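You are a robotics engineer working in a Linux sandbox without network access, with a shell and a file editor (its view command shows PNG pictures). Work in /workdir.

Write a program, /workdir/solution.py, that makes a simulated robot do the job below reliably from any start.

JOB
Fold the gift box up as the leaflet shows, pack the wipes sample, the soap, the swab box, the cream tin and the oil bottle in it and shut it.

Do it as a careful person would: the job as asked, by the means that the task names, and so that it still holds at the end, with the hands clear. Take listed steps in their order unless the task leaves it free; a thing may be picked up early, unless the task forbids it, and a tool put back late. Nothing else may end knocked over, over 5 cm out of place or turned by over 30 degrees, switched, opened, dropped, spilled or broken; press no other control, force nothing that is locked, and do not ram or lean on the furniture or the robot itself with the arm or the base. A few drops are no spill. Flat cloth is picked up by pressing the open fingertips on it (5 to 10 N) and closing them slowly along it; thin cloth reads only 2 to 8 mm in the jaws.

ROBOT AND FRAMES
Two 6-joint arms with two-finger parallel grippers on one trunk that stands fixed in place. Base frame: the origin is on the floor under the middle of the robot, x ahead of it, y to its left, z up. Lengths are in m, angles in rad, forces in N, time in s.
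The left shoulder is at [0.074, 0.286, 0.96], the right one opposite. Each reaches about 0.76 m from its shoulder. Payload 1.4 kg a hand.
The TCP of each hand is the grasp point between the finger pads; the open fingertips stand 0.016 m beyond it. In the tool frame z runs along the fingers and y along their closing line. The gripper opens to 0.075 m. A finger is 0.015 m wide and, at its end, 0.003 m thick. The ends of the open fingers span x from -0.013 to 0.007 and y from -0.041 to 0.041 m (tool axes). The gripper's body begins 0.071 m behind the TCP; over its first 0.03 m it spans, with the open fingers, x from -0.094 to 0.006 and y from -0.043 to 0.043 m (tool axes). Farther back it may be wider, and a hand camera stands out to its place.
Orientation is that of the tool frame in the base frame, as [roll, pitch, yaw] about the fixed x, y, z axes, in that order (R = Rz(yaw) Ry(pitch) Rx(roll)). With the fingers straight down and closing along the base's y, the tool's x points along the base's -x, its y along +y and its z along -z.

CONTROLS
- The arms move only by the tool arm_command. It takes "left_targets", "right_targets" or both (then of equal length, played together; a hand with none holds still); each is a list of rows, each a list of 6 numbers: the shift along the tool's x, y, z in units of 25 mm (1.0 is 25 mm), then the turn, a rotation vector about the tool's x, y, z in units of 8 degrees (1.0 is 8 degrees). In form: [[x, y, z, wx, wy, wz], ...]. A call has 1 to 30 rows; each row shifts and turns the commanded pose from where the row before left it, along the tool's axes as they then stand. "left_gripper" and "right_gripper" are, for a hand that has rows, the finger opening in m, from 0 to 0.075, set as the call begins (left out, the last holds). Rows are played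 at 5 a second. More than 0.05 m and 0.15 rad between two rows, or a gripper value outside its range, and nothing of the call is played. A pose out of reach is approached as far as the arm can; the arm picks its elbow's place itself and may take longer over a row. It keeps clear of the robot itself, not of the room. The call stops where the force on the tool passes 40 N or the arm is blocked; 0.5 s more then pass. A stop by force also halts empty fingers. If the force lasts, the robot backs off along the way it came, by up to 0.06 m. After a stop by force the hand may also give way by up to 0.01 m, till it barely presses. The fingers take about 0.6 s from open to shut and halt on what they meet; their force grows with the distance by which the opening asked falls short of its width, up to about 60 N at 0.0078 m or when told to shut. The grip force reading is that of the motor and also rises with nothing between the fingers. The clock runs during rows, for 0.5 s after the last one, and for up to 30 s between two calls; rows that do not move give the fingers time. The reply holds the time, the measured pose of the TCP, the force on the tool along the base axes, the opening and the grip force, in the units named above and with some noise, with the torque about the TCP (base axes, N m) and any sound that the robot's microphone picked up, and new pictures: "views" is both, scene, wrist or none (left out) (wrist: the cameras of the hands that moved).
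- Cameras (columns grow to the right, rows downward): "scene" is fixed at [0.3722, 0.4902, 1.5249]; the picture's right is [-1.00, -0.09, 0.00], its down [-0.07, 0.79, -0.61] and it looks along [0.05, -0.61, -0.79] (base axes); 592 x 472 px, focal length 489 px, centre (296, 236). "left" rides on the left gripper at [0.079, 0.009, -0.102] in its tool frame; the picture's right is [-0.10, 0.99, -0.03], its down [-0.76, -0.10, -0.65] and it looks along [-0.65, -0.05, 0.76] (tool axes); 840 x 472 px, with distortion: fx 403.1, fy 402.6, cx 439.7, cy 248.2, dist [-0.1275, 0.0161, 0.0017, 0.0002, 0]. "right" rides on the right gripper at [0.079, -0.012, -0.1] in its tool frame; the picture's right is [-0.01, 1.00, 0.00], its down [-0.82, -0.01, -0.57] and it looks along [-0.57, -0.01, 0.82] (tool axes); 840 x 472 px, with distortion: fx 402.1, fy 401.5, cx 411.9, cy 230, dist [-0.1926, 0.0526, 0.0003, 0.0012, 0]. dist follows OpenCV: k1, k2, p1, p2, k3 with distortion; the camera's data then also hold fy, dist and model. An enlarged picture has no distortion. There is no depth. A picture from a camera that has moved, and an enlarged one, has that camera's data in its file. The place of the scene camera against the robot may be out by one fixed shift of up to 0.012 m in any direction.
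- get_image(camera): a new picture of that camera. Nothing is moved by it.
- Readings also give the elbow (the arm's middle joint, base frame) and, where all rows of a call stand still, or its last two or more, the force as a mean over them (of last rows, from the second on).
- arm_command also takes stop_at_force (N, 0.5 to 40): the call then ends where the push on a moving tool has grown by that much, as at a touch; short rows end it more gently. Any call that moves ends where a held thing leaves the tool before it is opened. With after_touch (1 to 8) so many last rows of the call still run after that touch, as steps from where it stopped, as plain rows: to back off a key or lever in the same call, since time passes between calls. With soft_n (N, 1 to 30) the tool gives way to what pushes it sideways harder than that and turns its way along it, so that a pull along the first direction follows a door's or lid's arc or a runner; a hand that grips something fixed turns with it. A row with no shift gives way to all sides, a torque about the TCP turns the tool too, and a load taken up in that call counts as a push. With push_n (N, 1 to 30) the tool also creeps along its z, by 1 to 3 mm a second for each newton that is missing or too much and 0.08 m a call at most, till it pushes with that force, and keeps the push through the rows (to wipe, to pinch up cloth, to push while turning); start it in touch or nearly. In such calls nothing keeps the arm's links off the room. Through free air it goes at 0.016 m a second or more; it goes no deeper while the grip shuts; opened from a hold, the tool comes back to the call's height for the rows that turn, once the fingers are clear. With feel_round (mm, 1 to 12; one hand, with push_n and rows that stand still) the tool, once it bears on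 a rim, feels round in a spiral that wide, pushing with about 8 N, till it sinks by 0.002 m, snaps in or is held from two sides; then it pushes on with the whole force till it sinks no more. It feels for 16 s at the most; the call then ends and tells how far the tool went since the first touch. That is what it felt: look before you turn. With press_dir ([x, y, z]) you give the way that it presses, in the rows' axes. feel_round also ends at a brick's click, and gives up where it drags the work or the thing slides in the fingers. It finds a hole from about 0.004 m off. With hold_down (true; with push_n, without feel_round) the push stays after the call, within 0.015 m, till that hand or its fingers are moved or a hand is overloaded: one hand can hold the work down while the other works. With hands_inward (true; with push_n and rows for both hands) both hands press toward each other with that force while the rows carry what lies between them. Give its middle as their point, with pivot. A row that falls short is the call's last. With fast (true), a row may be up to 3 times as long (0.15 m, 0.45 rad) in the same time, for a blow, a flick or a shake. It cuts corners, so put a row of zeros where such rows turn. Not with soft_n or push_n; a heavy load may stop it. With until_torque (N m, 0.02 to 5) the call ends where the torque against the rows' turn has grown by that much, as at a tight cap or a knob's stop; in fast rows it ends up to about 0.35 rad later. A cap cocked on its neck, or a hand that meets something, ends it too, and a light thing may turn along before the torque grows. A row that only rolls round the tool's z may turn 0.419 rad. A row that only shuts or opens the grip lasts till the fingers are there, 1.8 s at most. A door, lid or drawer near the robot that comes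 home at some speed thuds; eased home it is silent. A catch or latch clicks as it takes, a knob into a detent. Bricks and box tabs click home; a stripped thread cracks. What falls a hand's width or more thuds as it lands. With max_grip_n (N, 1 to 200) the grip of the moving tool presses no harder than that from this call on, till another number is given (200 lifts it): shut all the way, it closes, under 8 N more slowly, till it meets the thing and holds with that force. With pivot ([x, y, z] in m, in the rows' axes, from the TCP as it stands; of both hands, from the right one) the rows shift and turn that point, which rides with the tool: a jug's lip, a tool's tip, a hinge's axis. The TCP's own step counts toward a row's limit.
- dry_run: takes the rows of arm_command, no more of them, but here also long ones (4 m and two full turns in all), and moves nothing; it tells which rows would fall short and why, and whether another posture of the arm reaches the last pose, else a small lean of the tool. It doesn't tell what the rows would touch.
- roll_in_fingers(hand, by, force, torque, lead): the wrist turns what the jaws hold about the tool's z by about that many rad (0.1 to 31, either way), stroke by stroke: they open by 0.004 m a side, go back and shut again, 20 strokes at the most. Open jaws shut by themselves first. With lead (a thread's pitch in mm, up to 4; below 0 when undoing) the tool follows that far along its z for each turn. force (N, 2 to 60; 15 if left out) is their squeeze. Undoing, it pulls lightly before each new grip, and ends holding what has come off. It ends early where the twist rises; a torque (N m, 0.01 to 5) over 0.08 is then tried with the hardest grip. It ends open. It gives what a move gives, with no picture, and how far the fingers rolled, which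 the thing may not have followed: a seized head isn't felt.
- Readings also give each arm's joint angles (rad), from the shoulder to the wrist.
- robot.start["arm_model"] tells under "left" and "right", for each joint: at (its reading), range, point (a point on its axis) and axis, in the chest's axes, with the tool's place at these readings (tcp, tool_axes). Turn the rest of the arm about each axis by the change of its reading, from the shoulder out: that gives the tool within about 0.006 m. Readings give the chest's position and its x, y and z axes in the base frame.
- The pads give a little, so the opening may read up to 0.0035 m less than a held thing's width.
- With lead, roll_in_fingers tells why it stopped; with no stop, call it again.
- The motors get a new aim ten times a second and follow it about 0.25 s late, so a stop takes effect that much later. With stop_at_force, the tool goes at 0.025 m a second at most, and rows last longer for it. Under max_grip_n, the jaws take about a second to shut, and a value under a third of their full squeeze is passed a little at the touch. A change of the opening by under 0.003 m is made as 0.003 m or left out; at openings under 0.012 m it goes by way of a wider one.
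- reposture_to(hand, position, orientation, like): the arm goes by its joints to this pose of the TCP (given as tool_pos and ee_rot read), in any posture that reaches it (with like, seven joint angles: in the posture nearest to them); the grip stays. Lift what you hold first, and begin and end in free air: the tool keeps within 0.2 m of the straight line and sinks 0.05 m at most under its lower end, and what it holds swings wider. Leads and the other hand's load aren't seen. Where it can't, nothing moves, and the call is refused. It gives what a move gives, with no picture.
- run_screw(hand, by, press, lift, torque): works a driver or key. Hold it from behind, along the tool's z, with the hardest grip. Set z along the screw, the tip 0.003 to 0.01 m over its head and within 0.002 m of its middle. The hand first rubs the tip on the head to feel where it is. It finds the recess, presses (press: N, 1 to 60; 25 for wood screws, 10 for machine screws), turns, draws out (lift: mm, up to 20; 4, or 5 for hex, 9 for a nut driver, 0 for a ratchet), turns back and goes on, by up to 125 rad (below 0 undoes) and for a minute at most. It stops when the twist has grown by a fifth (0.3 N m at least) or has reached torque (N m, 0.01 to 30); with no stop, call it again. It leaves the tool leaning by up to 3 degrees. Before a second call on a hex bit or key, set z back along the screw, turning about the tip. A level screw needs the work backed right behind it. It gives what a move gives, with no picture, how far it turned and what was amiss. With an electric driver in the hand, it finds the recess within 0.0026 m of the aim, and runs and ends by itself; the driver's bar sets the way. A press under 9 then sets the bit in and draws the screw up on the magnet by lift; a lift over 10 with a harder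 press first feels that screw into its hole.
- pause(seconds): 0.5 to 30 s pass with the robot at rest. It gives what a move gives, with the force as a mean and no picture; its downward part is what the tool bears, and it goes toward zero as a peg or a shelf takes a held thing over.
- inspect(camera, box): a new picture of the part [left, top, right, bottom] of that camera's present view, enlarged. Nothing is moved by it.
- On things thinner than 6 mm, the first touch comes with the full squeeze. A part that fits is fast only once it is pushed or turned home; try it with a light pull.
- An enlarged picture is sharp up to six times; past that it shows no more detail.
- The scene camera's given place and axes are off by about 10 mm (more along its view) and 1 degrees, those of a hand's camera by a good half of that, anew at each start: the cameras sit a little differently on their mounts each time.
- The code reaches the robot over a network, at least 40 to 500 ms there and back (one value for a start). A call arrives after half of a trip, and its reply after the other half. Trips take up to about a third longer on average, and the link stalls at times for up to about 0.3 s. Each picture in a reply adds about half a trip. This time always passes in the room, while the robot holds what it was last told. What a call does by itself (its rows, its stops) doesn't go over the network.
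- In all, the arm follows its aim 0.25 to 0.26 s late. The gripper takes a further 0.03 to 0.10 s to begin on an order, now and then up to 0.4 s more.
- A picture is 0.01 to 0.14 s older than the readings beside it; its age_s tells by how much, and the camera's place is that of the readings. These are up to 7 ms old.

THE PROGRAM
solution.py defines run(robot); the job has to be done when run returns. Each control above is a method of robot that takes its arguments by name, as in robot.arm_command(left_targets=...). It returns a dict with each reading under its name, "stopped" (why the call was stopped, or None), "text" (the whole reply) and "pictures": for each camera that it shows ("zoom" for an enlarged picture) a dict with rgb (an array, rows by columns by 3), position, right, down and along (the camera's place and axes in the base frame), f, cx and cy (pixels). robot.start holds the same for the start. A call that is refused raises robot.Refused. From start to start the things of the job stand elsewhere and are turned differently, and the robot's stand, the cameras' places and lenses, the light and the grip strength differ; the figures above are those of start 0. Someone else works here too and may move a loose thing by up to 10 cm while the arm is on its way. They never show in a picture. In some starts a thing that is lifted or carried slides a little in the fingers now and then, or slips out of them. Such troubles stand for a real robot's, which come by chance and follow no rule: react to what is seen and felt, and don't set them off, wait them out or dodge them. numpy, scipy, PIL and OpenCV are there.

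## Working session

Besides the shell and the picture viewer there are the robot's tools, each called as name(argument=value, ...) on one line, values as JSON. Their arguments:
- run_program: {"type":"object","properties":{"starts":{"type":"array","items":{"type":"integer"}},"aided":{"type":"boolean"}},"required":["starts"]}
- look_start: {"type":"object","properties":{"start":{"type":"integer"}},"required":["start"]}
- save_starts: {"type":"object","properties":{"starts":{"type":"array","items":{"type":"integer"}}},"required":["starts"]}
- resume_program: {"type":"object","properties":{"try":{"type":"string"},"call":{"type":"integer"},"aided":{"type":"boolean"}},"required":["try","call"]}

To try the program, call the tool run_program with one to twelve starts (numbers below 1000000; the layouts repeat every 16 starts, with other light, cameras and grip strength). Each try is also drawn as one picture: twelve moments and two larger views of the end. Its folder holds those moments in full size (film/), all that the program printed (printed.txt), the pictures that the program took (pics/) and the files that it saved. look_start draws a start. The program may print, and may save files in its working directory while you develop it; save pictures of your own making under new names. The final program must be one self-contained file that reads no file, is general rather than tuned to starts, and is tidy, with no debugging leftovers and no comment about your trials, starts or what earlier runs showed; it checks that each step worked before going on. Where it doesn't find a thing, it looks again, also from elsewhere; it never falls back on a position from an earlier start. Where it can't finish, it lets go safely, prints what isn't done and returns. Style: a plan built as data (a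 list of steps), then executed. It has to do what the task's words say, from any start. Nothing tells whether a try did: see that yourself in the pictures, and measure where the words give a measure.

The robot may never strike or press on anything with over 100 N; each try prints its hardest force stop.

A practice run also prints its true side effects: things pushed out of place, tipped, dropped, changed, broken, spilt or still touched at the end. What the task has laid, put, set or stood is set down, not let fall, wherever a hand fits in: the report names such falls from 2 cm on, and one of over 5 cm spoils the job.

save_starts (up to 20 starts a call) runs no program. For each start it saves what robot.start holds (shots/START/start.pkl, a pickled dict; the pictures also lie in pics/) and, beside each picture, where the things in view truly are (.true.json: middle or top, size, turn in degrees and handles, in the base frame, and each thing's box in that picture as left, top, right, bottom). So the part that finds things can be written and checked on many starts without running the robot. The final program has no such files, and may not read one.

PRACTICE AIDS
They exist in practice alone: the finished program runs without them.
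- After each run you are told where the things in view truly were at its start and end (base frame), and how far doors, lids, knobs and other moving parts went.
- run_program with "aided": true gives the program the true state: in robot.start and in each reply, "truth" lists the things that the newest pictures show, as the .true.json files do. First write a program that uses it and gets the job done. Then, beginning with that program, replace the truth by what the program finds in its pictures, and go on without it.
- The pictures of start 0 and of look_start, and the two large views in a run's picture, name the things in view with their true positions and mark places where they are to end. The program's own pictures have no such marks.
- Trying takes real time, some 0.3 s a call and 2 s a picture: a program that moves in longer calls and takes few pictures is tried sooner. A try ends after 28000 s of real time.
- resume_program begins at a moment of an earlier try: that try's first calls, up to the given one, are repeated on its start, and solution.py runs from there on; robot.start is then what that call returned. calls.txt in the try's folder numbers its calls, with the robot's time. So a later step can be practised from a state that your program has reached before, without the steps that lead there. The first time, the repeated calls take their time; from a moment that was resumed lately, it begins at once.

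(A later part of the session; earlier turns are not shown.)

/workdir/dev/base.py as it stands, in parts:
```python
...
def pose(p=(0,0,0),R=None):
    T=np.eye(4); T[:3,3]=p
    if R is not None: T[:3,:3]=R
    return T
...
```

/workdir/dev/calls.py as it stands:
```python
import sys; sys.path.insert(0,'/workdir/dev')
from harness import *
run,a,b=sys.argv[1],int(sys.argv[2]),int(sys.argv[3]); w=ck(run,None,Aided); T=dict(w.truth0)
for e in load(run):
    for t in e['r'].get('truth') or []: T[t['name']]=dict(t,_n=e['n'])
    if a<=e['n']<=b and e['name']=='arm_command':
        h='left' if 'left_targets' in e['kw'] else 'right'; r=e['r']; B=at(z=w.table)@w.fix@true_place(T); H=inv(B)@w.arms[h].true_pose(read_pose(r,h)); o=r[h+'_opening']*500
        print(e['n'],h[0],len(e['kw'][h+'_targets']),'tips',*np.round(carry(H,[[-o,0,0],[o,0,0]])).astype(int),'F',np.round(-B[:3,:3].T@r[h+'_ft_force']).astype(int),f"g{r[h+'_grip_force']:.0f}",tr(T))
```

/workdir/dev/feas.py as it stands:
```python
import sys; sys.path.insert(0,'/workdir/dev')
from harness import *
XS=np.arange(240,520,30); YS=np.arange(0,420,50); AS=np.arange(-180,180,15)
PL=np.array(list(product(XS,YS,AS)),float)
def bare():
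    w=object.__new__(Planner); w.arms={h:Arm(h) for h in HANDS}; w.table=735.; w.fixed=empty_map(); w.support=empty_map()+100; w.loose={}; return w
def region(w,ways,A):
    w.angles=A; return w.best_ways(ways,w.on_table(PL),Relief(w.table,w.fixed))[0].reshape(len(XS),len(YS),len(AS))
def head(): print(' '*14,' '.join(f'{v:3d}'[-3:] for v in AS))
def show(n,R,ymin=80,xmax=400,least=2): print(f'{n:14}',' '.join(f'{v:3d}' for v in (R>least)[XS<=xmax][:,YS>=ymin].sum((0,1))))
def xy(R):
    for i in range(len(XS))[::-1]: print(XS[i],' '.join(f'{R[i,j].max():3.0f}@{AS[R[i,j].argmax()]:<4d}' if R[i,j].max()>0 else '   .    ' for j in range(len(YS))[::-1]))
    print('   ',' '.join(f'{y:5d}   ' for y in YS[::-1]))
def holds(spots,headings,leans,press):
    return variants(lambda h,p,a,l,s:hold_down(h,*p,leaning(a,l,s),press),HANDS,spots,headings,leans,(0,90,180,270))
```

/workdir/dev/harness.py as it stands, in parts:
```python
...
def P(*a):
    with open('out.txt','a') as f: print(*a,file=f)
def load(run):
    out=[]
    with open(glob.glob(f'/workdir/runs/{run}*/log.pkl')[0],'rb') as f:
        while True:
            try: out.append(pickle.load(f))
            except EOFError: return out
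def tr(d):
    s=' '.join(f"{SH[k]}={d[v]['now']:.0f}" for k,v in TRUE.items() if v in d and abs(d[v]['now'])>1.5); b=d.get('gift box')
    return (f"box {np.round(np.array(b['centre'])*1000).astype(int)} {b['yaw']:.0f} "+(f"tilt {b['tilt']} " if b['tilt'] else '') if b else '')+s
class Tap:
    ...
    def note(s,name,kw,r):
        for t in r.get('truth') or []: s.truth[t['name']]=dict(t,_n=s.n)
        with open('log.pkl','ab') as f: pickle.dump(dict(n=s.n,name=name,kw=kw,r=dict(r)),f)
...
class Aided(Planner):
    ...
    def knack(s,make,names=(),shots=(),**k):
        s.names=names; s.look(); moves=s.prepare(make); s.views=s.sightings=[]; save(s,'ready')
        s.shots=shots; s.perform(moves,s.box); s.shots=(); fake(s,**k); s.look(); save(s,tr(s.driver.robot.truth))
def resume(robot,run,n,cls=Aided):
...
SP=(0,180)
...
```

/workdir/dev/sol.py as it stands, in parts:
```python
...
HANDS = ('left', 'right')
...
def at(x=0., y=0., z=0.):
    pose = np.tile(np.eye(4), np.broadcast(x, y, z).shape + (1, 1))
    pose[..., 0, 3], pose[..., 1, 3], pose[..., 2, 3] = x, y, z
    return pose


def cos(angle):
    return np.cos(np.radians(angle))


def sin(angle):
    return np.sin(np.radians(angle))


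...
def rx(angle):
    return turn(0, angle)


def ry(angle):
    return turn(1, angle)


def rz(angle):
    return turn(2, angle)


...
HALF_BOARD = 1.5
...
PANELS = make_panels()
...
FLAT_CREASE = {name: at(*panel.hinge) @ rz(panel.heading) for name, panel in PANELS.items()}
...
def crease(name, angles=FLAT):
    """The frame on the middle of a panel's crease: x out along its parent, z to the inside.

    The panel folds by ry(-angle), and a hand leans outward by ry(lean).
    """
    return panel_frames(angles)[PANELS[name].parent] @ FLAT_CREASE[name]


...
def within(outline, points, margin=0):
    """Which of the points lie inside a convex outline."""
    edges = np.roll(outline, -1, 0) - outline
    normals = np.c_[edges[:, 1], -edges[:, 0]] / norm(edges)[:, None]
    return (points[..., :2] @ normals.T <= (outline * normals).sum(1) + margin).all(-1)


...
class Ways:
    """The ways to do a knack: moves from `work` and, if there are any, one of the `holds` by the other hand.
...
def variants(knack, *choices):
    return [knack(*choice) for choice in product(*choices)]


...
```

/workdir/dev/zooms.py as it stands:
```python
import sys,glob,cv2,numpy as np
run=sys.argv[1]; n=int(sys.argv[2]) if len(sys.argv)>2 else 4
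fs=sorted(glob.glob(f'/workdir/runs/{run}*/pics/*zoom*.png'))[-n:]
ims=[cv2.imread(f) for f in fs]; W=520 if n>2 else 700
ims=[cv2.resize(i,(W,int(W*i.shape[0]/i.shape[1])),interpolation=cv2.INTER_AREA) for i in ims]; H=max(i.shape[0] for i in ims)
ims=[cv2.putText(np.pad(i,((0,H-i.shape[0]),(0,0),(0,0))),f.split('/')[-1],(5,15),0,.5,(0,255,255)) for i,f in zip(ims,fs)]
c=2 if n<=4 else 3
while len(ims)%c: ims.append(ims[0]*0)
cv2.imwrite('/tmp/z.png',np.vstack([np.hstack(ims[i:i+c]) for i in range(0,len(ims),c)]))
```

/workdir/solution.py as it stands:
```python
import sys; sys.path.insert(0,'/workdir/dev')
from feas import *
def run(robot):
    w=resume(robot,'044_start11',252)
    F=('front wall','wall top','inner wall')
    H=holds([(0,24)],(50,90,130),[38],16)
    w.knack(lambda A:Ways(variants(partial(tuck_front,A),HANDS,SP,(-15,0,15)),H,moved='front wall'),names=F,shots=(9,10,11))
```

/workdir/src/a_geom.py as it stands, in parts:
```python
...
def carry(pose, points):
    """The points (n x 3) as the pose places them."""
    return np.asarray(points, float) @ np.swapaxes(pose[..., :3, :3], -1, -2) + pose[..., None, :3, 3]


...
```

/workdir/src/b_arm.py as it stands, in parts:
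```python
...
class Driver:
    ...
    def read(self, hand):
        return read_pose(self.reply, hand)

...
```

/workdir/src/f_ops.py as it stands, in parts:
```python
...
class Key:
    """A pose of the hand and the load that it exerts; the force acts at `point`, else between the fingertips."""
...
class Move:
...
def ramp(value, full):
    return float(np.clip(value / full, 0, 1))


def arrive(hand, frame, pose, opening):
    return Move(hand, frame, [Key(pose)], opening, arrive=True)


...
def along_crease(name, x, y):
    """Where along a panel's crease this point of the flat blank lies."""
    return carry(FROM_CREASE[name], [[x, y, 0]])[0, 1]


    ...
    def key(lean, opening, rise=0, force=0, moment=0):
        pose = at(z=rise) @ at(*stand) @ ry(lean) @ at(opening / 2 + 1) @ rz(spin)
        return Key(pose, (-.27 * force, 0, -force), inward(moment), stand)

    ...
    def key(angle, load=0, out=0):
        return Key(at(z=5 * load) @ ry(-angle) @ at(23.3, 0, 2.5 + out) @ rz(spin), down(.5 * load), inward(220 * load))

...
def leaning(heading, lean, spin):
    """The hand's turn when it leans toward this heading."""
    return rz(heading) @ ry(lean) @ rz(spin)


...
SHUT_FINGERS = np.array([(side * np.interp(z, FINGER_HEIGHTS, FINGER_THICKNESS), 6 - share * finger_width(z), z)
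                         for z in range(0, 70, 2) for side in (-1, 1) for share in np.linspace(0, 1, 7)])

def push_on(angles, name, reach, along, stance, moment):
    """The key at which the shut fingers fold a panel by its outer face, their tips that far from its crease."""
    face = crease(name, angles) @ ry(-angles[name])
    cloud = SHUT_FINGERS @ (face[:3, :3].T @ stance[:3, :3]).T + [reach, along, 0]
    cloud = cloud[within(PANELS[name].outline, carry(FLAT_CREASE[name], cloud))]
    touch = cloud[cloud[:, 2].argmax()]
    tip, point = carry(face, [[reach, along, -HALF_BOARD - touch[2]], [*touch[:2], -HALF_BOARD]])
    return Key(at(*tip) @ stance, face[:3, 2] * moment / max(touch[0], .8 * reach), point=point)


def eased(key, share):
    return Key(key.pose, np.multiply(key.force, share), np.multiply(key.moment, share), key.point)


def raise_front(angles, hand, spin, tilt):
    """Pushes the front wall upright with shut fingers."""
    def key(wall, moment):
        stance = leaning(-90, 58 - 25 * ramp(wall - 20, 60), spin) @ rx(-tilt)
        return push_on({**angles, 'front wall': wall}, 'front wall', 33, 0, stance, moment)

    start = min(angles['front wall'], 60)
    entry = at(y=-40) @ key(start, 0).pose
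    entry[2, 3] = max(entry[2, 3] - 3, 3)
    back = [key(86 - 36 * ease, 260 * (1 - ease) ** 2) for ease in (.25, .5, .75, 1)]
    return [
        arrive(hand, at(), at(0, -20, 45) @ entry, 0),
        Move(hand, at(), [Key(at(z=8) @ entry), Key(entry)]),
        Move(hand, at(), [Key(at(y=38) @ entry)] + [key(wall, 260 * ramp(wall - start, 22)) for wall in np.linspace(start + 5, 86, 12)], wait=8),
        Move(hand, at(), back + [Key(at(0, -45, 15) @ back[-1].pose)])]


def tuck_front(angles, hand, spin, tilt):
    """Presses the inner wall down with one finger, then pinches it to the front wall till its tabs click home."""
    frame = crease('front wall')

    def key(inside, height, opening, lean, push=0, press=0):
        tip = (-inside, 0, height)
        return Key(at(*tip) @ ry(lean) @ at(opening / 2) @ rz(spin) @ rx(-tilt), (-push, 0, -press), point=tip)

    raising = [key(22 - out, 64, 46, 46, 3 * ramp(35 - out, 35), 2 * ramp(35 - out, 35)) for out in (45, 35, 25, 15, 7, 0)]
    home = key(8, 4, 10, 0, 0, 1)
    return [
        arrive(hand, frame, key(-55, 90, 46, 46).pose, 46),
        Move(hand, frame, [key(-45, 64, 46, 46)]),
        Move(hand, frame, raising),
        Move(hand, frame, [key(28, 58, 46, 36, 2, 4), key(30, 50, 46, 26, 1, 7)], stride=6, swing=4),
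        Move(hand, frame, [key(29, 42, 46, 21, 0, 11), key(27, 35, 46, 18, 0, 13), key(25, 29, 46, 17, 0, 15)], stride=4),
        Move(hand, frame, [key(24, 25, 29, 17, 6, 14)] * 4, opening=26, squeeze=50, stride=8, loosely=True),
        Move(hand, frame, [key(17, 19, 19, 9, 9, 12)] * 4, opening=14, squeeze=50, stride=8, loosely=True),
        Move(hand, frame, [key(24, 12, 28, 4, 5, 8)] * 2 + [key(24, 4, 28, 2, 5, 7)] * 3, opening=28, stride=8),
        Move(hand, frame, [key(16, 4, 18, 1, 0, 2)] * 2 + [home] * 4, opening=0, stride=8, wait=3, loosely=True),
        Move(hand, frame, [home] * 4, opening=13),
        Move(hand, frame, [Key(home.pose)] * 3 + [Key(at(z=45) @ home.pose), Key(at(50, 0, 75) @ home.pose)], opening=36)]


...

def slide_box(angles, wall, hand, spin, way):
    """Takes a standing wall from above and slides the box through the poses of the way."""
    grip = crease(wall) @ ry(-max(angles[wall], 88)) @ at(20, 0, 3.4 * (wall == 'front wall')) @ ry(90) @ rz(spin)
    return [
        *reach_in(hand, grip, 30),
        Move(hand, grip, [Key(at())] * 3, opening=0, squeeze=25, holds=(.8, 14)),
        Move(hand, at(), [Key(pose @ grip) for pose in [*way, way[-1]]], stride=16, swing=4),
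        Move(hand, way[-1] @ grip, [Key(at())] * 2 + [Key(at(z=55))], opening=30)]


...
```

```bash
cd /workdir && tail -8 runs/053*/calls.txt; python - <<'P'
import sys; sys.path.insert(0,'/workdir/dev')
from harness import *
for e in load('053'):
    if e['n']>=263: print(e['n'],e['name'],e['r'].get('clock'),tr({t['name']:t for t in e['r'].get('truth') or []}), [k for k in e['r'] if 'sound' in k or 'heard' in k])
import cv2,glob
fs=sorted(glob.glob('/workdir/runs/053*/pics/*zoom*.png'))
def c(i): h,w=i.shape[:2]; return cv2.resize(i[h//10:h*4//10,w//2:],(900,430),interpolation=cv2.INTER_CUBIC)
cv2.imwrite('/tmp/z.png',np.vstack([c(cv2.imread(f)) for f in (fs[-4],fs[-2])]))
P
```

```text
265 671.8 s arm_command
266 675.4 s pause
267 675.5 s inspect
268 677.1 s arm_command
269 677.2 s inspect
270 679.7 s arm_command
271 682.1 s arm_command
272 682.2 s inspect
263 arm_command 668.6 box [368 183 733] 13 fw=90 wt=98 iw=55 lfe=90 lbe=93 rs=90 rfe=90 rbe=93 []
264 inspect None box [368 183 733] 13 fw=90 wt=98 iw=55 lfe=90 lbe=93 rs=90 rfe=90 rbe=93 []
265 arm_command 671.8 box [368 183 733] 13 fw=90 wt=71 iw=110 lfe=90 lbe=93 rs=88 rfe=90 rbe=93 []
266 pause 675.4 box [368 183 733] 13 fw=90 wt=71 iw=110 lfe=90 lbe=93 rs=88 rfe=90 rbe=93 []
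267 inspect None box [368 183 733] 13 fw=90 wt=71 iw=110 lfe=90 lbe=93 rs=88 rfe=90 rbe=93 []
268 arm_command 677.1 box [368 183 733] 13 fw=90 wt=70 iw=108 lfe=90 lbe=93 rs=88 rfe=90 rbe=93 []
269 inspect None box [368 183 733] 13 fw=90 wt=70 iw=108 lfe=90 lbe=93 rs=88 rfe=90 rbe=93 []
270 arm_command 679.7 box [368 183 733] 13 fw=90 wt=70 iw=108 ls=88 lfe=90 lbe=93 rs=88 rbe=93 []
271 arm_command 682.1 box [368 182 733] 13 fw=52 wt=52 iw=62 lfe=87 lbe=93 rfe=87 rbe=93 []
272 inspect None box [368 182 733] 13 fw=52 wt=52 iw=62 lfe=87 lbe=93 rfe=87 rbe=93 []
```

View /tmp/z.png

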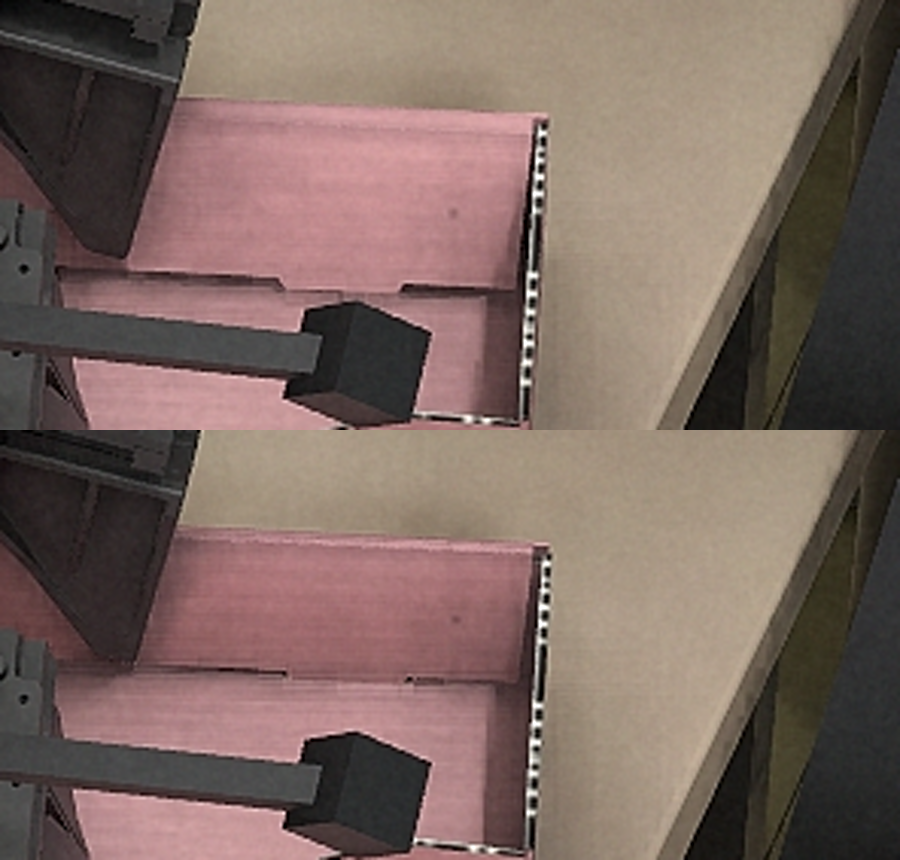

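```bash
cd /workdir; python - <<'P'
s=open('src/f_ops.py').read()
a=s.index("        Move(hand, frame, [home] * 4, opening=13)"); b=s.index("        Move(hand, frame, [Key(home.pose)] * 3")
s=s[:a]+"""        Move(hand, frame, [home] * 2 + [key(8, 22, 10, 0)] * 2, opening=13, stride=8),
        Move(hand, frame, [key(8, 22, 10, 0)] * 5, opening=0, squeeze=24),
        Move(hand, frame, [key(8, 22, 10, 0, 0, 12), key(8, 12, 10, 0, 0, 28)], stride=8, wait=6, loosely=True),
        Move(hand, frame, [key(8, 8, 10, 0, 0, 12), key(8, 8, 10, 0)]),
"""+s[b:]
s=s.replace("opening=0, stride=8, wait=3, loosely=True)","opening=0, stride=8, wait=.5, loosely=True)")
open('src/f_ops.py','w').write(s)
P
dev/build; sed -i "s/shots=(9,10,11))/shots=(13,)); w.driver.wait(10); w.look(); save(w,tr(w.driver.robot.truth))/" solution.py; python dev/mock.py 11
```

```text
ok 17 calls 61 s
ck 252 ready t 645.2
ck 271 box [368 183 733] 13 fw=51 wt=53 ls=80 lfe=91 lbe=93 rs=81 rfe=92 rbe=93 t 50.70000000000001
ck 272 box [368 183 733] 13 fw=51 wt=53 ls=80 lfe=91 lbe=93 rs=81 rfe=92 rbe=93 t 50.70000000000001
```

resume_program(try="044_start11", call=252, aided=true)

```text
start 11: the program ran to its end; ended at 706 s after 24 calls; force stops 0; side effects: none; picture: runs/054_start11/film.png
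truly, at the start (base frame, m): gift box middle [0.465, 0.118, 0.733], turned 4.0 degrees; wipes sample middle [0.37, -0.156, 0.742], turned -147.0 degrees; gift box inside top [0.465, 0.12, 0.734], turned 4.0 degrees; soap middle [0.539, -0.197, 0.741], turned 61.0 degrees; swab box middle [0.269, -0.135, 0.74], turned -178.0 degrees; cream tin middle [0.5, -0.087, 0.74], turned 157.0 degrees; oil bottle middle [0.271, 0.061, 0.74], turned -46.0 degrees; gift box left side middle [0.322, 0.107, 0.733], turned to -0.0 degrees (shut 90.0, open 0.0); gift box left front ear middle [0.329, 0.018, 0.733], turned to -0.0 degrees (shut 90.0, open 0.0); gift box left back ear middle [0.315, 0.193, 0.733], turned to 0.0 degrees (shut 90.0, open 0.0); gift box front wall middle [0.472, 0.031, 0.733], turned to -0.1 degrees (shut 90.0, open 0.0); gift box back wall middle [0.459, 0.204, 0.733], turned to -0.0 degrees (shut 90.0, open 0.0); gift box wall top middle [0.474, 0.006, 0.733], turned to 0.0 degrees (shut 90.0, open 0.0); gift box left lid wing middle [0.319, 0.278, 0.733], turned to 0.0 degrees (shut 90.0, open 0.0); gift box inner wall middle [0.476, -0.02, 0.733], turned to 0.0 degrees (shut 90.0, open 0.0); gift box lid middle [0.452, 0.286, 0.733], turned to 0.1 degrees (shut 90.0, open 0.0)
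truly, at the end (base frame, m): gift box middle [0.368, 0.182, 0.733], turned 13.0 degrees; wipes sample middle [0.37, -0.156, 0.742], turned -147.0 degrees; gift box inside top [0.368, 0.184, 0.734], turned 13.0 degrees; soap middle [0.539, -0.197, 0.741], turned 61.0 degrees; swab box middle [0.269, -0.135, 0.74], turned -178.0 degrees; cream tin middle [0.5, -0.087, 0.74], turned 157.0 degrees; oil bottle middle [0.444, -0.236, 0.74], turned 0.0 degrees; gift box wall top middle [0.382, 0.123, 0.779], turned to 79.5 degrees (shut 90.0, open 0.0); gift box back wall middle [0.349, 0.267, 0.733], turned to 0.0 degrees (shut 90.0, open 0.0); gift box front wall middle [0.383, 0.12, 0.756], turned to 89.4 degrees (shut 90.0, open 0.0); gift box inner wall middle [0.381, 0.127, 0.757], turned to 99.4 degrees (shut 90.0, open 0.0); gift box left back ear middle [0.261, 0.219, 0.756], turned to 93.0 degrees (shut 90.0, open 0.0); gift box right back ear middle [0.449, 0.262, 0.756], turned to 93.2 degrees (shut 90.0, open 0.0); gift box lid middle [0.331, 0.346, 0.733], turned to -0.0 degrees (shut 90.0, open 0.0); gift box left front ear middle [0.291, 0.102, 0.756], turned to 89.6 degrees (shut 90.0, open 0.0); gift box right front ear middle [0.473, 0.144, 0.756], turned to 89.6 degrees (shut 90.0, open 0.0)
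truly, parts that move: gift box left side turns from 90 (shut) to 0 (open) degrees: -0 at the start, -0 to 88.8 on the way, 88.8 at the end; gift box left front ear turns from 90 (shut) to 0 (open) degrees: -0 at the start, -0 to 105.1 on the way, 89.6 at the end; gift box left back ear turns from 90 (shut) to 0 (open) degrees: 0 at the start, 0 to 93 on the way, 93 at the end; gift box front wall turns from 90 (shut) to 0 (open) degrees: -0.1 at the start, -0.1 to 90.8 on the way, 89.4 at the end; gift box back wall turns from 90 (shut) to 0 (open) degrees: -0 at the start, -0 to -0 on the way, 0 at the end; gift box wall top turns from 90 (shut) to 0 (open) degrees: 0 at the start, 0 to 98.5 on the way, 79.5 at the end; gift box left lid wing turns from 90 (shut) to 0 (open) degrees: 0 at the start, 0 to 0 on the way, 0 at the end; gift box inner wall turns from 90 (shut) to 0 (open) degrees: 0 at the start, 0 to 110.2 on the way, 99.4 at the end
```

```bash
cd /workdir && dev/o 1 | tail -13 && python dev/calls.py 054 262 275 | cut -c1-70
```

```text
260 6 r d[-3 4 7] 2deg F [2 1 -18] o46.4 g2 wt=91 iw=11 lfe=104 rs=92
261 7 r d[-3 4 10] 2deg F [2 8 -21] o27.5 g18 wt=82 iw=35 lfe=100 rfe=100
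262 8 r d[-3 5 7] 1deg F [2 10 -15] o16.8 g24 wt=98 iw=57 lfe=91 rfe=91
263 9 r d[-3 7 5] 1deg F [2 5 -6] o28.4 g4 iw=54 rs=90
265 10 r d[-2 2 5] 1deg F [-1 -1 1] o8.5 g57 wt=72 iw=109 lfe=90 rs=88 rfe=90
266 11 r d[-2 1 -4] 1deg F [-1 -1 0] o12.6 g0 wt=70
267 12 r d[-2 2 -4] 1deg F [-1 0 0] o8.7 g28 iw=110
269 13 r d[-8 -5 -8] 2deg F [2 0 -30] o8.8 g29 wt=80 iw=100
271 14 r d[-1 0 8] 0deg F [1 0 -4] o8.8 g28
272 15 r d[-1 0 -2] 0deg F [-3 -2 0] o35.9 g0 ls=89
273 16 l d[-1 1 -2] 1deg F [0 1 1] o0.0 g44
ck 274 box [368 182 733] 13 fw=89 wt=80 iw=99 ls=89 lfe=90 lbe=93 rs=89 rfe=90 rbe=93 t 695.0
ck 276 box [368 182 733] 13 fw=89 wt=80 iw=99 ls=89 lfe=90 lbe=93 rs=89 rfe=90 rbe=93 t 705.7
262 r 9 tips [ -3 -60  24] [ -3 -43  27] F [  0  10 -16] g24 box [368 
263 r 7 tips [ -3 -61   9] [ -3 -33  11] F [ 1  4 -6] g4 box [368 183 
264 r 10 tips [ -2 -63  10] [ -2 -55  10] F [-2 -1  0] g57 box [368 18
266 r 6 tips [ -2 -66  19] [ -2 -53  19] F [-1 -1  0] g0 box [368 183 
267 r 5 tips [ -2 -64  19] [ -2 -55  19] F [0 0 1] g28 box [368 183 73
268 r 21 tips [ -7 -70   6] [ -8 -61   6] F [  3   0 -31] g29 box [368
271 r 9 tips [ -1 -65  18] [ -1 -56  18] F [ 1  0 -4] g28 box [368 183
272 r 9 tips [  -1 -129   78] [ -1 -93  78] F [-3 -2  0] g0 box [368 1
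273 l 9 tips [-1 72 61] [-1 72 61] F [0 1 1] g44 box [368 182 733] 13 
```

```bash
cd /workdir && python - <<'P'
import sys; sys.path.insert(0,'/workdir/dev')
from harness import *
import collections
keys=collections.Counter()
for d in sorted(glob.glob('runs/0[3-5]*')):
    try: L=load(d.split('/')[1])
    except Exception as e: continue
    for e in L:
        for k in e['r']: keys[k]+=1
print(keys)
print([e['r']['text'] for e in load('054') if e['n']==268][0])
P
python dev/zooms.py 054 2
```

```text
Counter({'stopped': 979, 'text': 979, 'truth': 979, 'pictures': 979, 'clock': 700, 'left_tool_pos': 700, 'left_ee_rot': 700, 'left_ft_force': 700, 'left_torque': 700, 'left_opening': 700, 'left_grip_force': 700, 'left_joint angles': 700, 'left_elbow': 700, 'right_tool_pos': 700, 'right_ee_rot': 700, 'right_ft_force': 700, 'right_torque': 700, 'right_opening': 700, 'right_grip_force': 700, 'right_joint angles': 700, 'right_elbow': 700, 'chest position': 700, 'chest axes': 700, "left joints allow a turn about the tool's z of": 394, 'left_mean force': 256, 'right_mean force': 256, "right joints allow a turn about the tool's z of": 254, 'taken': 168, 'arm_model': 31, '1.84 times; it has an f, cx and cy of its own': 29, '1.75 times; it has an f, cx and cy of its own': 21, '2.00 times; it has an f, cx and cy of its own': 10, '1.89 times; it has an f, cx and cy of its own': 9, '1.86 times; it has an f, cx and cy of its own': 8, '1.83 times; it has an f, cx and cy of its own': 8, '1.87 times; it has an f, cx and cy of its own': 7, '1.90 times; it has an f, cx and cy of its own': 6, '3.72 times; it has an f, cx and cy of its own': 4, '1.77 times; it has an f, cx and cy of its own': 4, 'right hand out of reach, approached as far as the arm can': 3, '4.39 times; it has an f, cx and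 cy of its own': 3, '2.03 times; it has an f, cx and cy of its own': 3, '1.85 times; it has an f, cx and cy of its own': 3, '1.94 times; it has an f, cx and cy of its own': 3, 'stops so far': 2, '2.02 times; it has an f, cx and cy of its own': 2, 'stopped in row 5 (left hand)': 2, '4.00 times; it has an f, cx and cy of its own': 2, '1.93 times; it has an f, cx and cy of its own': 2, 'left hand out of reach, approached as far as the arm can': 1, 'the right forearm leant on something, up to 10 N': 1, '2.01 times; it has an f, cx and cy of its own': 1, 'stopped in row 4 (left hand)': 1, '3.79 times; it has an f, cx and cy of its own': 1, '3.78 times; it has an f, cx and cy of its own': 1, '1.78 times; it has an f, cx and cy of its own': 1, '1.82 times; it has an f, cx and cy of its own': 1, 'stopped in row 17 (left hand)': 1, 'stopped in row 8 (right hand)': 1, 'heard': 1})
clock: 681.0
left_tool_pos: [0.3605, 0.218, 0.7458]
left_ee_rot: [-2.489, 0.007, -2.922]
left_ft_force: [-1.4, 0.7, 16.2]
left_torque: [-0.1, 0.01, -0.01]
left_opening: 0.0
left_grip_force: 43.4
left_joint angles: [-0.08, 0.665, 0.0, 2.171, 0.192, 0.927, 0.175]
left_elbow: [0.242, 0.315, 1.1677]
right_tool_pos: [0.3742, 0.1118, 0.7555]
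right_ee_rot: [-3.108, 0.209, -2.889]
right_ft_force: [-2.6, -0.4, 31.3]
right_torque: [0.01, -0.19, -0.08]
right_opening: 0.0088
right_grip_force: 28.6
right_joint angles: [0.918, 1.237, 0.0, 0.759, 1.002, 1.726, 0.656]
right_elbow: [0.2241, -0.0859, 1.047]
right joints allow a turn about the tool's z of: [1.396, -2.793]
chest position: [-0.0003, -0.0, 0.9601]
chest axes: [[1.0, 0.0, 0.0006], [0.0, 1.0, 0.0002], [-0.0006, -0.0002, 1.0]]
heard: click, click
```

View /tmp/z.png

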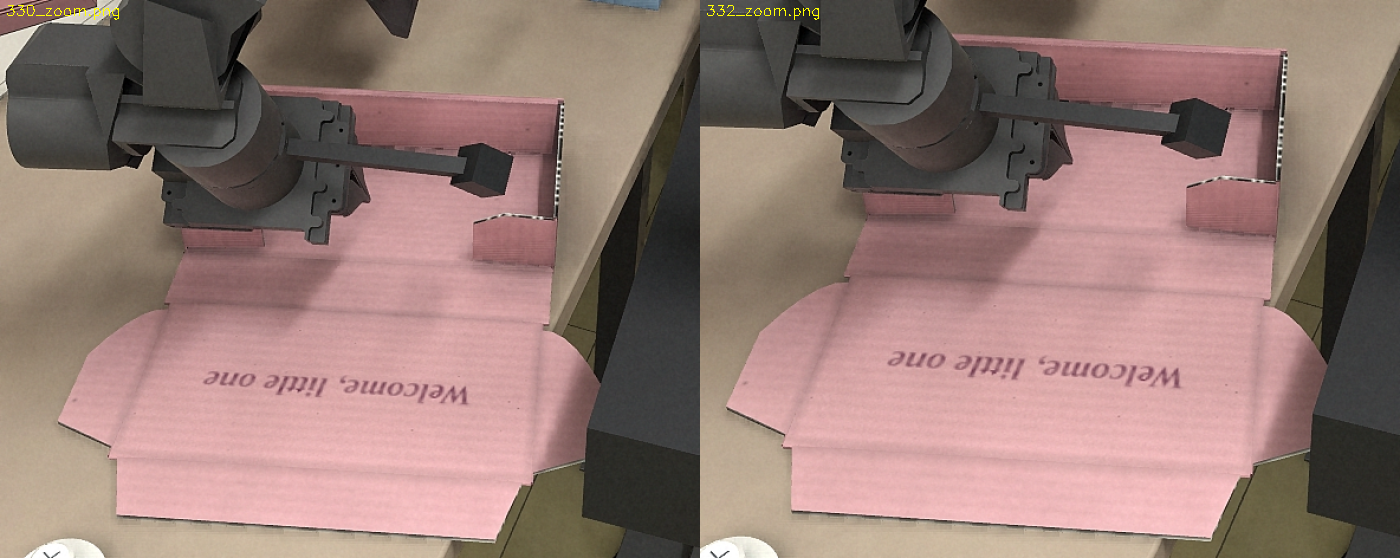

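```bash
cd /workdir; python - <<'P'
s=open('src/f_ops.py').read()
a=s.index("def push_on("); b=s.index("def slide_box(")
s=s[:a]+'''def push_on(angles, name, reach, along, stance, moment):
    """The key at which the shut fingers fold a panel by its outer face, their tips that far from its crease."""
    face = crease(name, angles) @ ry(-angles[name])
    cloud = SHUT_FINGERS @ (face[:3, :3].T @ stance[:3, :3]).T + [reach, along, 0]
    cloud = cloud[within(PANELS['inner wall' if name == 'wall top' else name].outline, carry(FLAT_CREASE[name], cloud))]
    touch = cloud[cloud[:, 2].argmax()]
    tip, point = carry(face, [[reach, along, -HALF_BOARD - touch[2]], [*touch[:2], -HALF_BOARD]])
    return Key(at(*tip) @ stance, face[:3, 2] * moment / max(touch[0], .8 * reach), point=point)


def push_over(angles, name, goal, reach, moment, wait, hand, spin, veer):
    """Gets shut fingers under an outer panel and folds it over, while its parent is pressed on the table."""
    flat = {**angles, 'front wall': 0, 'inner wall': 0, 'back wall': 0, 'lid': 0}
    heading = PANELS[name].heading + veer

    def key(angle, load):
        return push_on({**flat, name: angle}, name, reach, along_crease(name, 0, 192), leaning(heading, 45, spin), moment * load)

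    keys = [key(angle, 1) for angle in np.linspace(10, goal, 24)]
    keys = [key for key in keys if key.pose[2, 3] > 3]
    entry = at(*rz(heading)[:3, 0] * 55) @ keys[0].pose
    back = [key(goal * (1 - .4 * ease), 1 - ease) for ease in (.2, .4, .6, .8, 1)]
    return [
        arrive(hand, at(), at(z=60) @ entry, 0),
        Move(hand, at(), [Key(at(z=6) @ entry), Key(at(z=2) @ keys[0].pose)]),
        Move(hand, at(), keys[:7]), Move(hand, at(), keys[7:14]), Move(hand, at(), keys[14:], wait=wait),
        Move(hand, at(), back + [Key(at(*crease(name)[:2, 0] * 18, 0) @ back[-1].pose), Key(at(z=100) @ entry)])]


def tuck_front(angles, hand, spin, tilt):
    """Rolls the front wall up and over the ears, pinches the inner wall to it and strokes the tabs into their slots."""
    frame = crease('front wall')

    def key(inside, height, opening, lean, push=0, press=0):
        tip = (-inside, 0, height)
        return Key(at(*tip) @ ry(lean) @ at(opening / 2) @ rz(spin) @ rx(-tilt), (-push, 0, -press), point=tip)

    def pinch(keys, opening, squeeze=200, wait=0):
        return Move(hand, frame, keys, opening, squeeze, stride=8, wait=wait, loosely=True)

    def on_arc(angle):
        force = 4 * ramp(angle - angles['front wall'] - 25, 25)
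        return key(-67 * cos(angle), 67 * sin(angle), 46, 46, force * sin(angle + 15), -force * cos(angle + 15))

    low, high = key(8, 4, 10, 0), key(8, 24, 10, 0)
    return [
        arrive(hand, frame, key(-85, 90, 46, 46).pose, 46),
        Move(hand, frame, [key(-75, 46, 46, 46)]),
        Move(hand, frame, [on_arc(angle) for angle in np.linspace(42, 109, 11)]),
        Move(hand, frame, [key(28, 58, 46, 36, 2, 4), key(30, 50, 46, 26, 1, 7)], stride=6, swing=4),
        Move(hand, frame, [key(29, 42, 46, 21, 0, 11), key(27, 35, 46, 18, 0, 13), key(25, 29, 46, 17, 0, 15)], stride=4),
        pinch([key(24, 25, 29, 17, 6, 14)] * 4, 26, 50),
        pinch([key(17, 19, 19, 9, 9, 12)] * 4, 14, 50),
        pinch([key(24, 12, 28, 4, 5, 8)] * 2 + [key(24, 4, 28, 2, 5, 7)] * 3, 28),
        pinch([key(16, 4, 18, 1, 0, 2)] * 2 + [low] * 4, 0, wait=.5),
        pinch([low] * 2 + [high] * 2, 13),
        pinch([high] * 5, 0, 24),
        pinch([key(8, 24, 10, 0, 0, 12), key(8, 14, 10, 0, 0, 28)], None, wait=3),
        Move(hand, frame, [key(8, 14, 10, 0, 0, 12), key(8, 14, 10, 0)]),
        Move(hand, frame, [high] * 3 + [key(8, 70, 10, 0), key(-40, 90, 10, 0)], opening=36)]


'''+s[b:]
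open('src/f_ops.py','w').write(s)
P
dev/build; cat > solution.py <<'P'
import sys; sys.path.insert(0,'/workdir/dev')
from feas import *
def run(robot):
    w=resume(robot,'046_start11',213)
    F=('front wall','wall top','inner wall')
    H=holds([(0,-98)],(50,90,130),[38],22)
    w.knack(lambda A:Ways(variants(partial(push_over,A,'wall top',112,34,360,3),HANDS,(0,90,180,270),(-30,0,30)),H,moved='front wall',rests=('front wall',)),names=F,shots=(3,4,6),wt=58,fw=12)
    H=holds([(0,24)],(50,90,130),[38],16)
    w.knack(lambda A:Ways(variants(partial(tuck_front,A),HANDS,SP,(-15,0,15)),H,moved='front wall'),names=F,shots=(4,))
P
python - <<'P'
s=open('/workdir/dev/harness.py').read()
s=s.replace("        for t in r.get('truth') or []: s.truth","        if 'heard' in r: P('  heard',r['heard'])\n        for t in r.get('truth') or []: s.truth")
open('/workdir/dev/harness.py','w').write(s)
P
python dev/mock.py 11
```

```text
ok 28 calls 91 s
ck 213 ready t 583.2
ck 224 box [384 180 733] -9 fw=20 ls=79 lfe=63 lbe=93 rs=81 rfe=75 rbe=93 t 34.599999999999994
ck 224 ready t 34.599999999999994
ck 244 box [384 180 733] -9 fw=20 ls=79 lfe=63 lbe=93 rs=81 rfe=75 rbe=93 t 90.69999999999997
```

resume_program(try="046_start11", call=213, aided=true)

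```text
start 11: the program ran to its end; ended at 692 s after 46 calls; force stops 0; side effects: none; picture: runs/055_start11/film.png
truly, at the start (base frame, m): gift box middle [0.465, 0.118, 0.733], turned 4.0 degrees; wipes sample middle [0.37, -0.156, 0.742], turned -147.0 degrees; gift box inside top [0.465, 0.12, 0.734], turned 4.0 degrees; soap middle [0.539, -0.197, 0.741], turned 61.0 degrees; swab box middle [0.269, -0.135, 0.74], turned -178.0 degrees; cream tin middle [0.5, -0.087, 0.74], turned 157.0 degrees; oil bottle middle [0.271, 0.061, 0.74], turned -46.0 degrees; gift box left side middle [0.322, 0.107, 0.733], turned to -0.0 degrees (shut 90.0, open 0.0); gift box left front ear middle [0.329, 0.018, 0.733], turned to -0.0 degrees (shut 90.0, open 0.0); gift box left back ear middle [0.315, 0.193, 0.733], turned to 0.0 degrees (shut 90.0, open 0.0); gift box front wall middle [0.472, 0.031, 0.733], turned to -0.1 degrees (shut 90.0, open 0.0); gift box back wall middle [0.459, 0.204, 0.733], turned to -0.0 degrees (shut 90.0, open 0.0); gift box wall top middle [0.474, 0.006, 0.733], turned to 0.0 degrees (shut 90.0, open 0.0); gift box left lid wing middle [0.319, 0.278, 0.733], turned to 0.0 degrees (shut 90.0, open 0.0); gift box inner wall middle [0.476, -0.02, 0.733], turned to 0.0 degrees (shut 90.0, open 0.0); gift box lid middle [0.452, 0.286, 0.733], turned to 0.1 degrees (shut 90.0, open 0.0)
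truly, at the end (base frame, m): gift box middle [0.381, 0.168, 0.733], turned -11.0 degrees; wipes sample middle [0.37, -0.156, 0.742], turned -147.0 degrees; gift box inside top [0.381, 0.17, 0.734], turned -11.0 degrees; soap middle [0.539, -0.197, 0.741], turned 61.0 degrees; swab box middle [0.269, -0.135, 0.74], turned -178.0 degrees; cream tin middle [0.5, -0.087, 0.74], turned 157.0 degrees; oil bottle middle [0.444, -0.236, 0.74], turned 0.0 degrees; gift box inner wall middle [0.359, 0.062, 0.772], turned to 1.4 degrees (shut 90.0, open 0.0); gift box back wall middle [0.398, 0.253, 0.733], turned to 0.0 degrees (shut 90.0, open 0.0); gift box wall top middle [0.359, 0.062, 0.747], turned to 74.7 degrees (shut 90.0, open 0.0); gift box front wall middle [0.364, 0.084, 0.738], turned to 13.1 degrees (shut 90.0, open 0.0); gift box right back ear middle [0.491, 0.207, 0.759], turned to 93.2 degrees (shut 90.0, open 0.0); gift box left back ear middle [0.294, 0.247, 0.76], turned to 93.0 degrees (shut 90.0, open 0.0); gift box lid middle [0.414, 0.333, 0.733], turned to -0.0 degrees (shut 90.0, open 0.0); gift box left front ear middle [0.268, 0.117, 0.76], turned to 64.4 degrees (shut 90.0, open 0.0); gift box right front ear middle [0.464, 0.088, 0.76], turned to 87.1 degrees (shut 90.0, open 0.0)
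truly, parts that move: gift box left side turns from 90 (shut) to 0 (open) degrees: -0 at the start, -0 to 79.5 on the way, 79.5 at the end; gift box left front ear turns from 90 (shut) to 0 (open) degrees: -0 at the start, -0 to 93.8 on the way, 64.4 at the end; gift box left back ear turns from 90 (shut) to 0 (open) degrees: 0 at the start, 0 to 93.1 on the way, 93 at the end; gift box front wall turns from 90 (shut) to 0 (open) degrees: -0.1 at the start, -0.1 to 19.7 on the way, 13.1 at the end; gift box back wall turns from 90 (shut) to 0 (open) degrees: -0 at the start, -0.2 to -0 on the way, 0 at the end; gift box wall top turns from 90 (shut) to 0 (open) degrees: 0 at the start, 0 to 132.9 on the way, 74.7 at the end; gift box left lid wing turns from 90 (shut) to 0 (open) degrees: 0 at the start, 0 to 0.5 on the way, 0.5 at the end; gift box inner wall turns from 90 (shut) to 0 (open) degrees: 0 at the start, -1 to 13.9 on the way, 1.4 at the end
```

```bash
cd /workdir && dev/o 1
```

```text
== 055_start11
ck 214 ready t 583.2
217 1 r d[1 1 4] 1deg F [0 1 0] o0.0 g42 fw=20 ls=79 lfe=63 lbe=93 rs=81 rfe=75 rbe=93 (383, 188, 733, -10, 0)
219 3 l d[-2 2 -1] 1deg F [-1 -1 -26] o0.0 g39 fw=-0 wt=10 iw=9
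221 4 r d[3 7 11] 2deg F [-2 4 0] o0.0 g43 wt=52 iw=14
223 5 r d[2 17 14] 4deg F [0 5 -1] o0.0 g43 wt=92
225 6 r d[2 16 13] 4deg F [0 4 -4] o0.0 g43 wt=101
227 7 r d[-2 0 -5] 1deg F [1 0 0] o0.0 g42 wt=56 iw=1
228 8 l d[-3 -1 -2] 1deg F [0 1 0] o0.0 g38 fw=8 (381, 184, 733, -11, 0)
ck 229 box [381 184 733] -11 fw=8 wt=56 ls=79 lfe=63 lbe=93 rs=81 rfe=75 rbe=93 t 617.7
slide left [385.5 184.9 -10.6] -> [385.5 164.9] -11 1s
233 1 l d[0 0 4] 0deg F [1 1 0] o29.9 g0
234 2 l d[-2 0 2] 0deg F [0 0 0] o2.4 g24 rs=88
235 3 l d[-2 2 2] 0deg F [1 -1 0] o2.4 g25 (381, 167, 733, -11, 0)
236 4 l d[-3 0 -4] 1deg F [4 0 0] o30.4 g0 rs=81
ck 237 ready t 634.0
240 1 r d[-2 -1 1] 0deg F [2 2 -1] o46.1 g0
242 3 l d[-2 4 -1] 1deg F [-1 -2 -18] o0.0 g44
243 4 r d[0 -11 -5] 2deg F [1 8 -5] o46.1 g1 fw=16 wt=133 iw=6 lfe=94 rfe=94
245 5 r d[0 -17 -14] 4deg F [1 3 -7] o45.9 g0 fw=-0 lfe=83 rfe=87
246 6 r d[-6 -32 -20] 7deg F [-1 1 -16] o45.7 g0 fw=8 wt=75 iw=2 lfe=64
247 7 r d[-8 -42 -20] 9deg F [-1 8 -16] o25.8 g2 fw=3
248 8 r d[-8 -39 -12] 8deg F [0 14 -13] o18.0 g26 fw=9 wt=98
249 9 r d[-7 -37 1] 8deg F [1 10 -11] o28.6 g3 fw=6 wt=90
251 10 r d[-6 -42 0] 9deg F [-1 4 -3] o2.2 g57 fw=0 wt=98 iw=0 (381, 169, 733, -11, 0)
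252 11 r d[-6 -35 -10] 8deg F [0 4 -1] o13.4 g2 fw=13 wt=87 iw=2
253 12 r d[-6 -39 -6] 9deg F [0 4 -1] o2.6 g25 fw=18 wt=82 iw=-1
255 13 r d[-9 -49 -18] 11deg F [0 1 -29] o2.6 g25 fw=-0 wt=99 iw=1
256 14 r d[-6 -41 -7] 9deg F [-1 2 -2] o2.6 g24 fw=3 wt=95
257 15 r d[-1 1 -2] 0deg F [-2 -3 1] o35.5 g0 fw=13 wt=75
258 16 l d[-3 -3 -3] 1deg F [1 0 1] o0.0 g44
ck 259 box [381 168 733] -11 fw=13 wt=75 ls=80 lfe=64 lbe=93 rs=81 rfe=87 rbe=93 t 691.7
```

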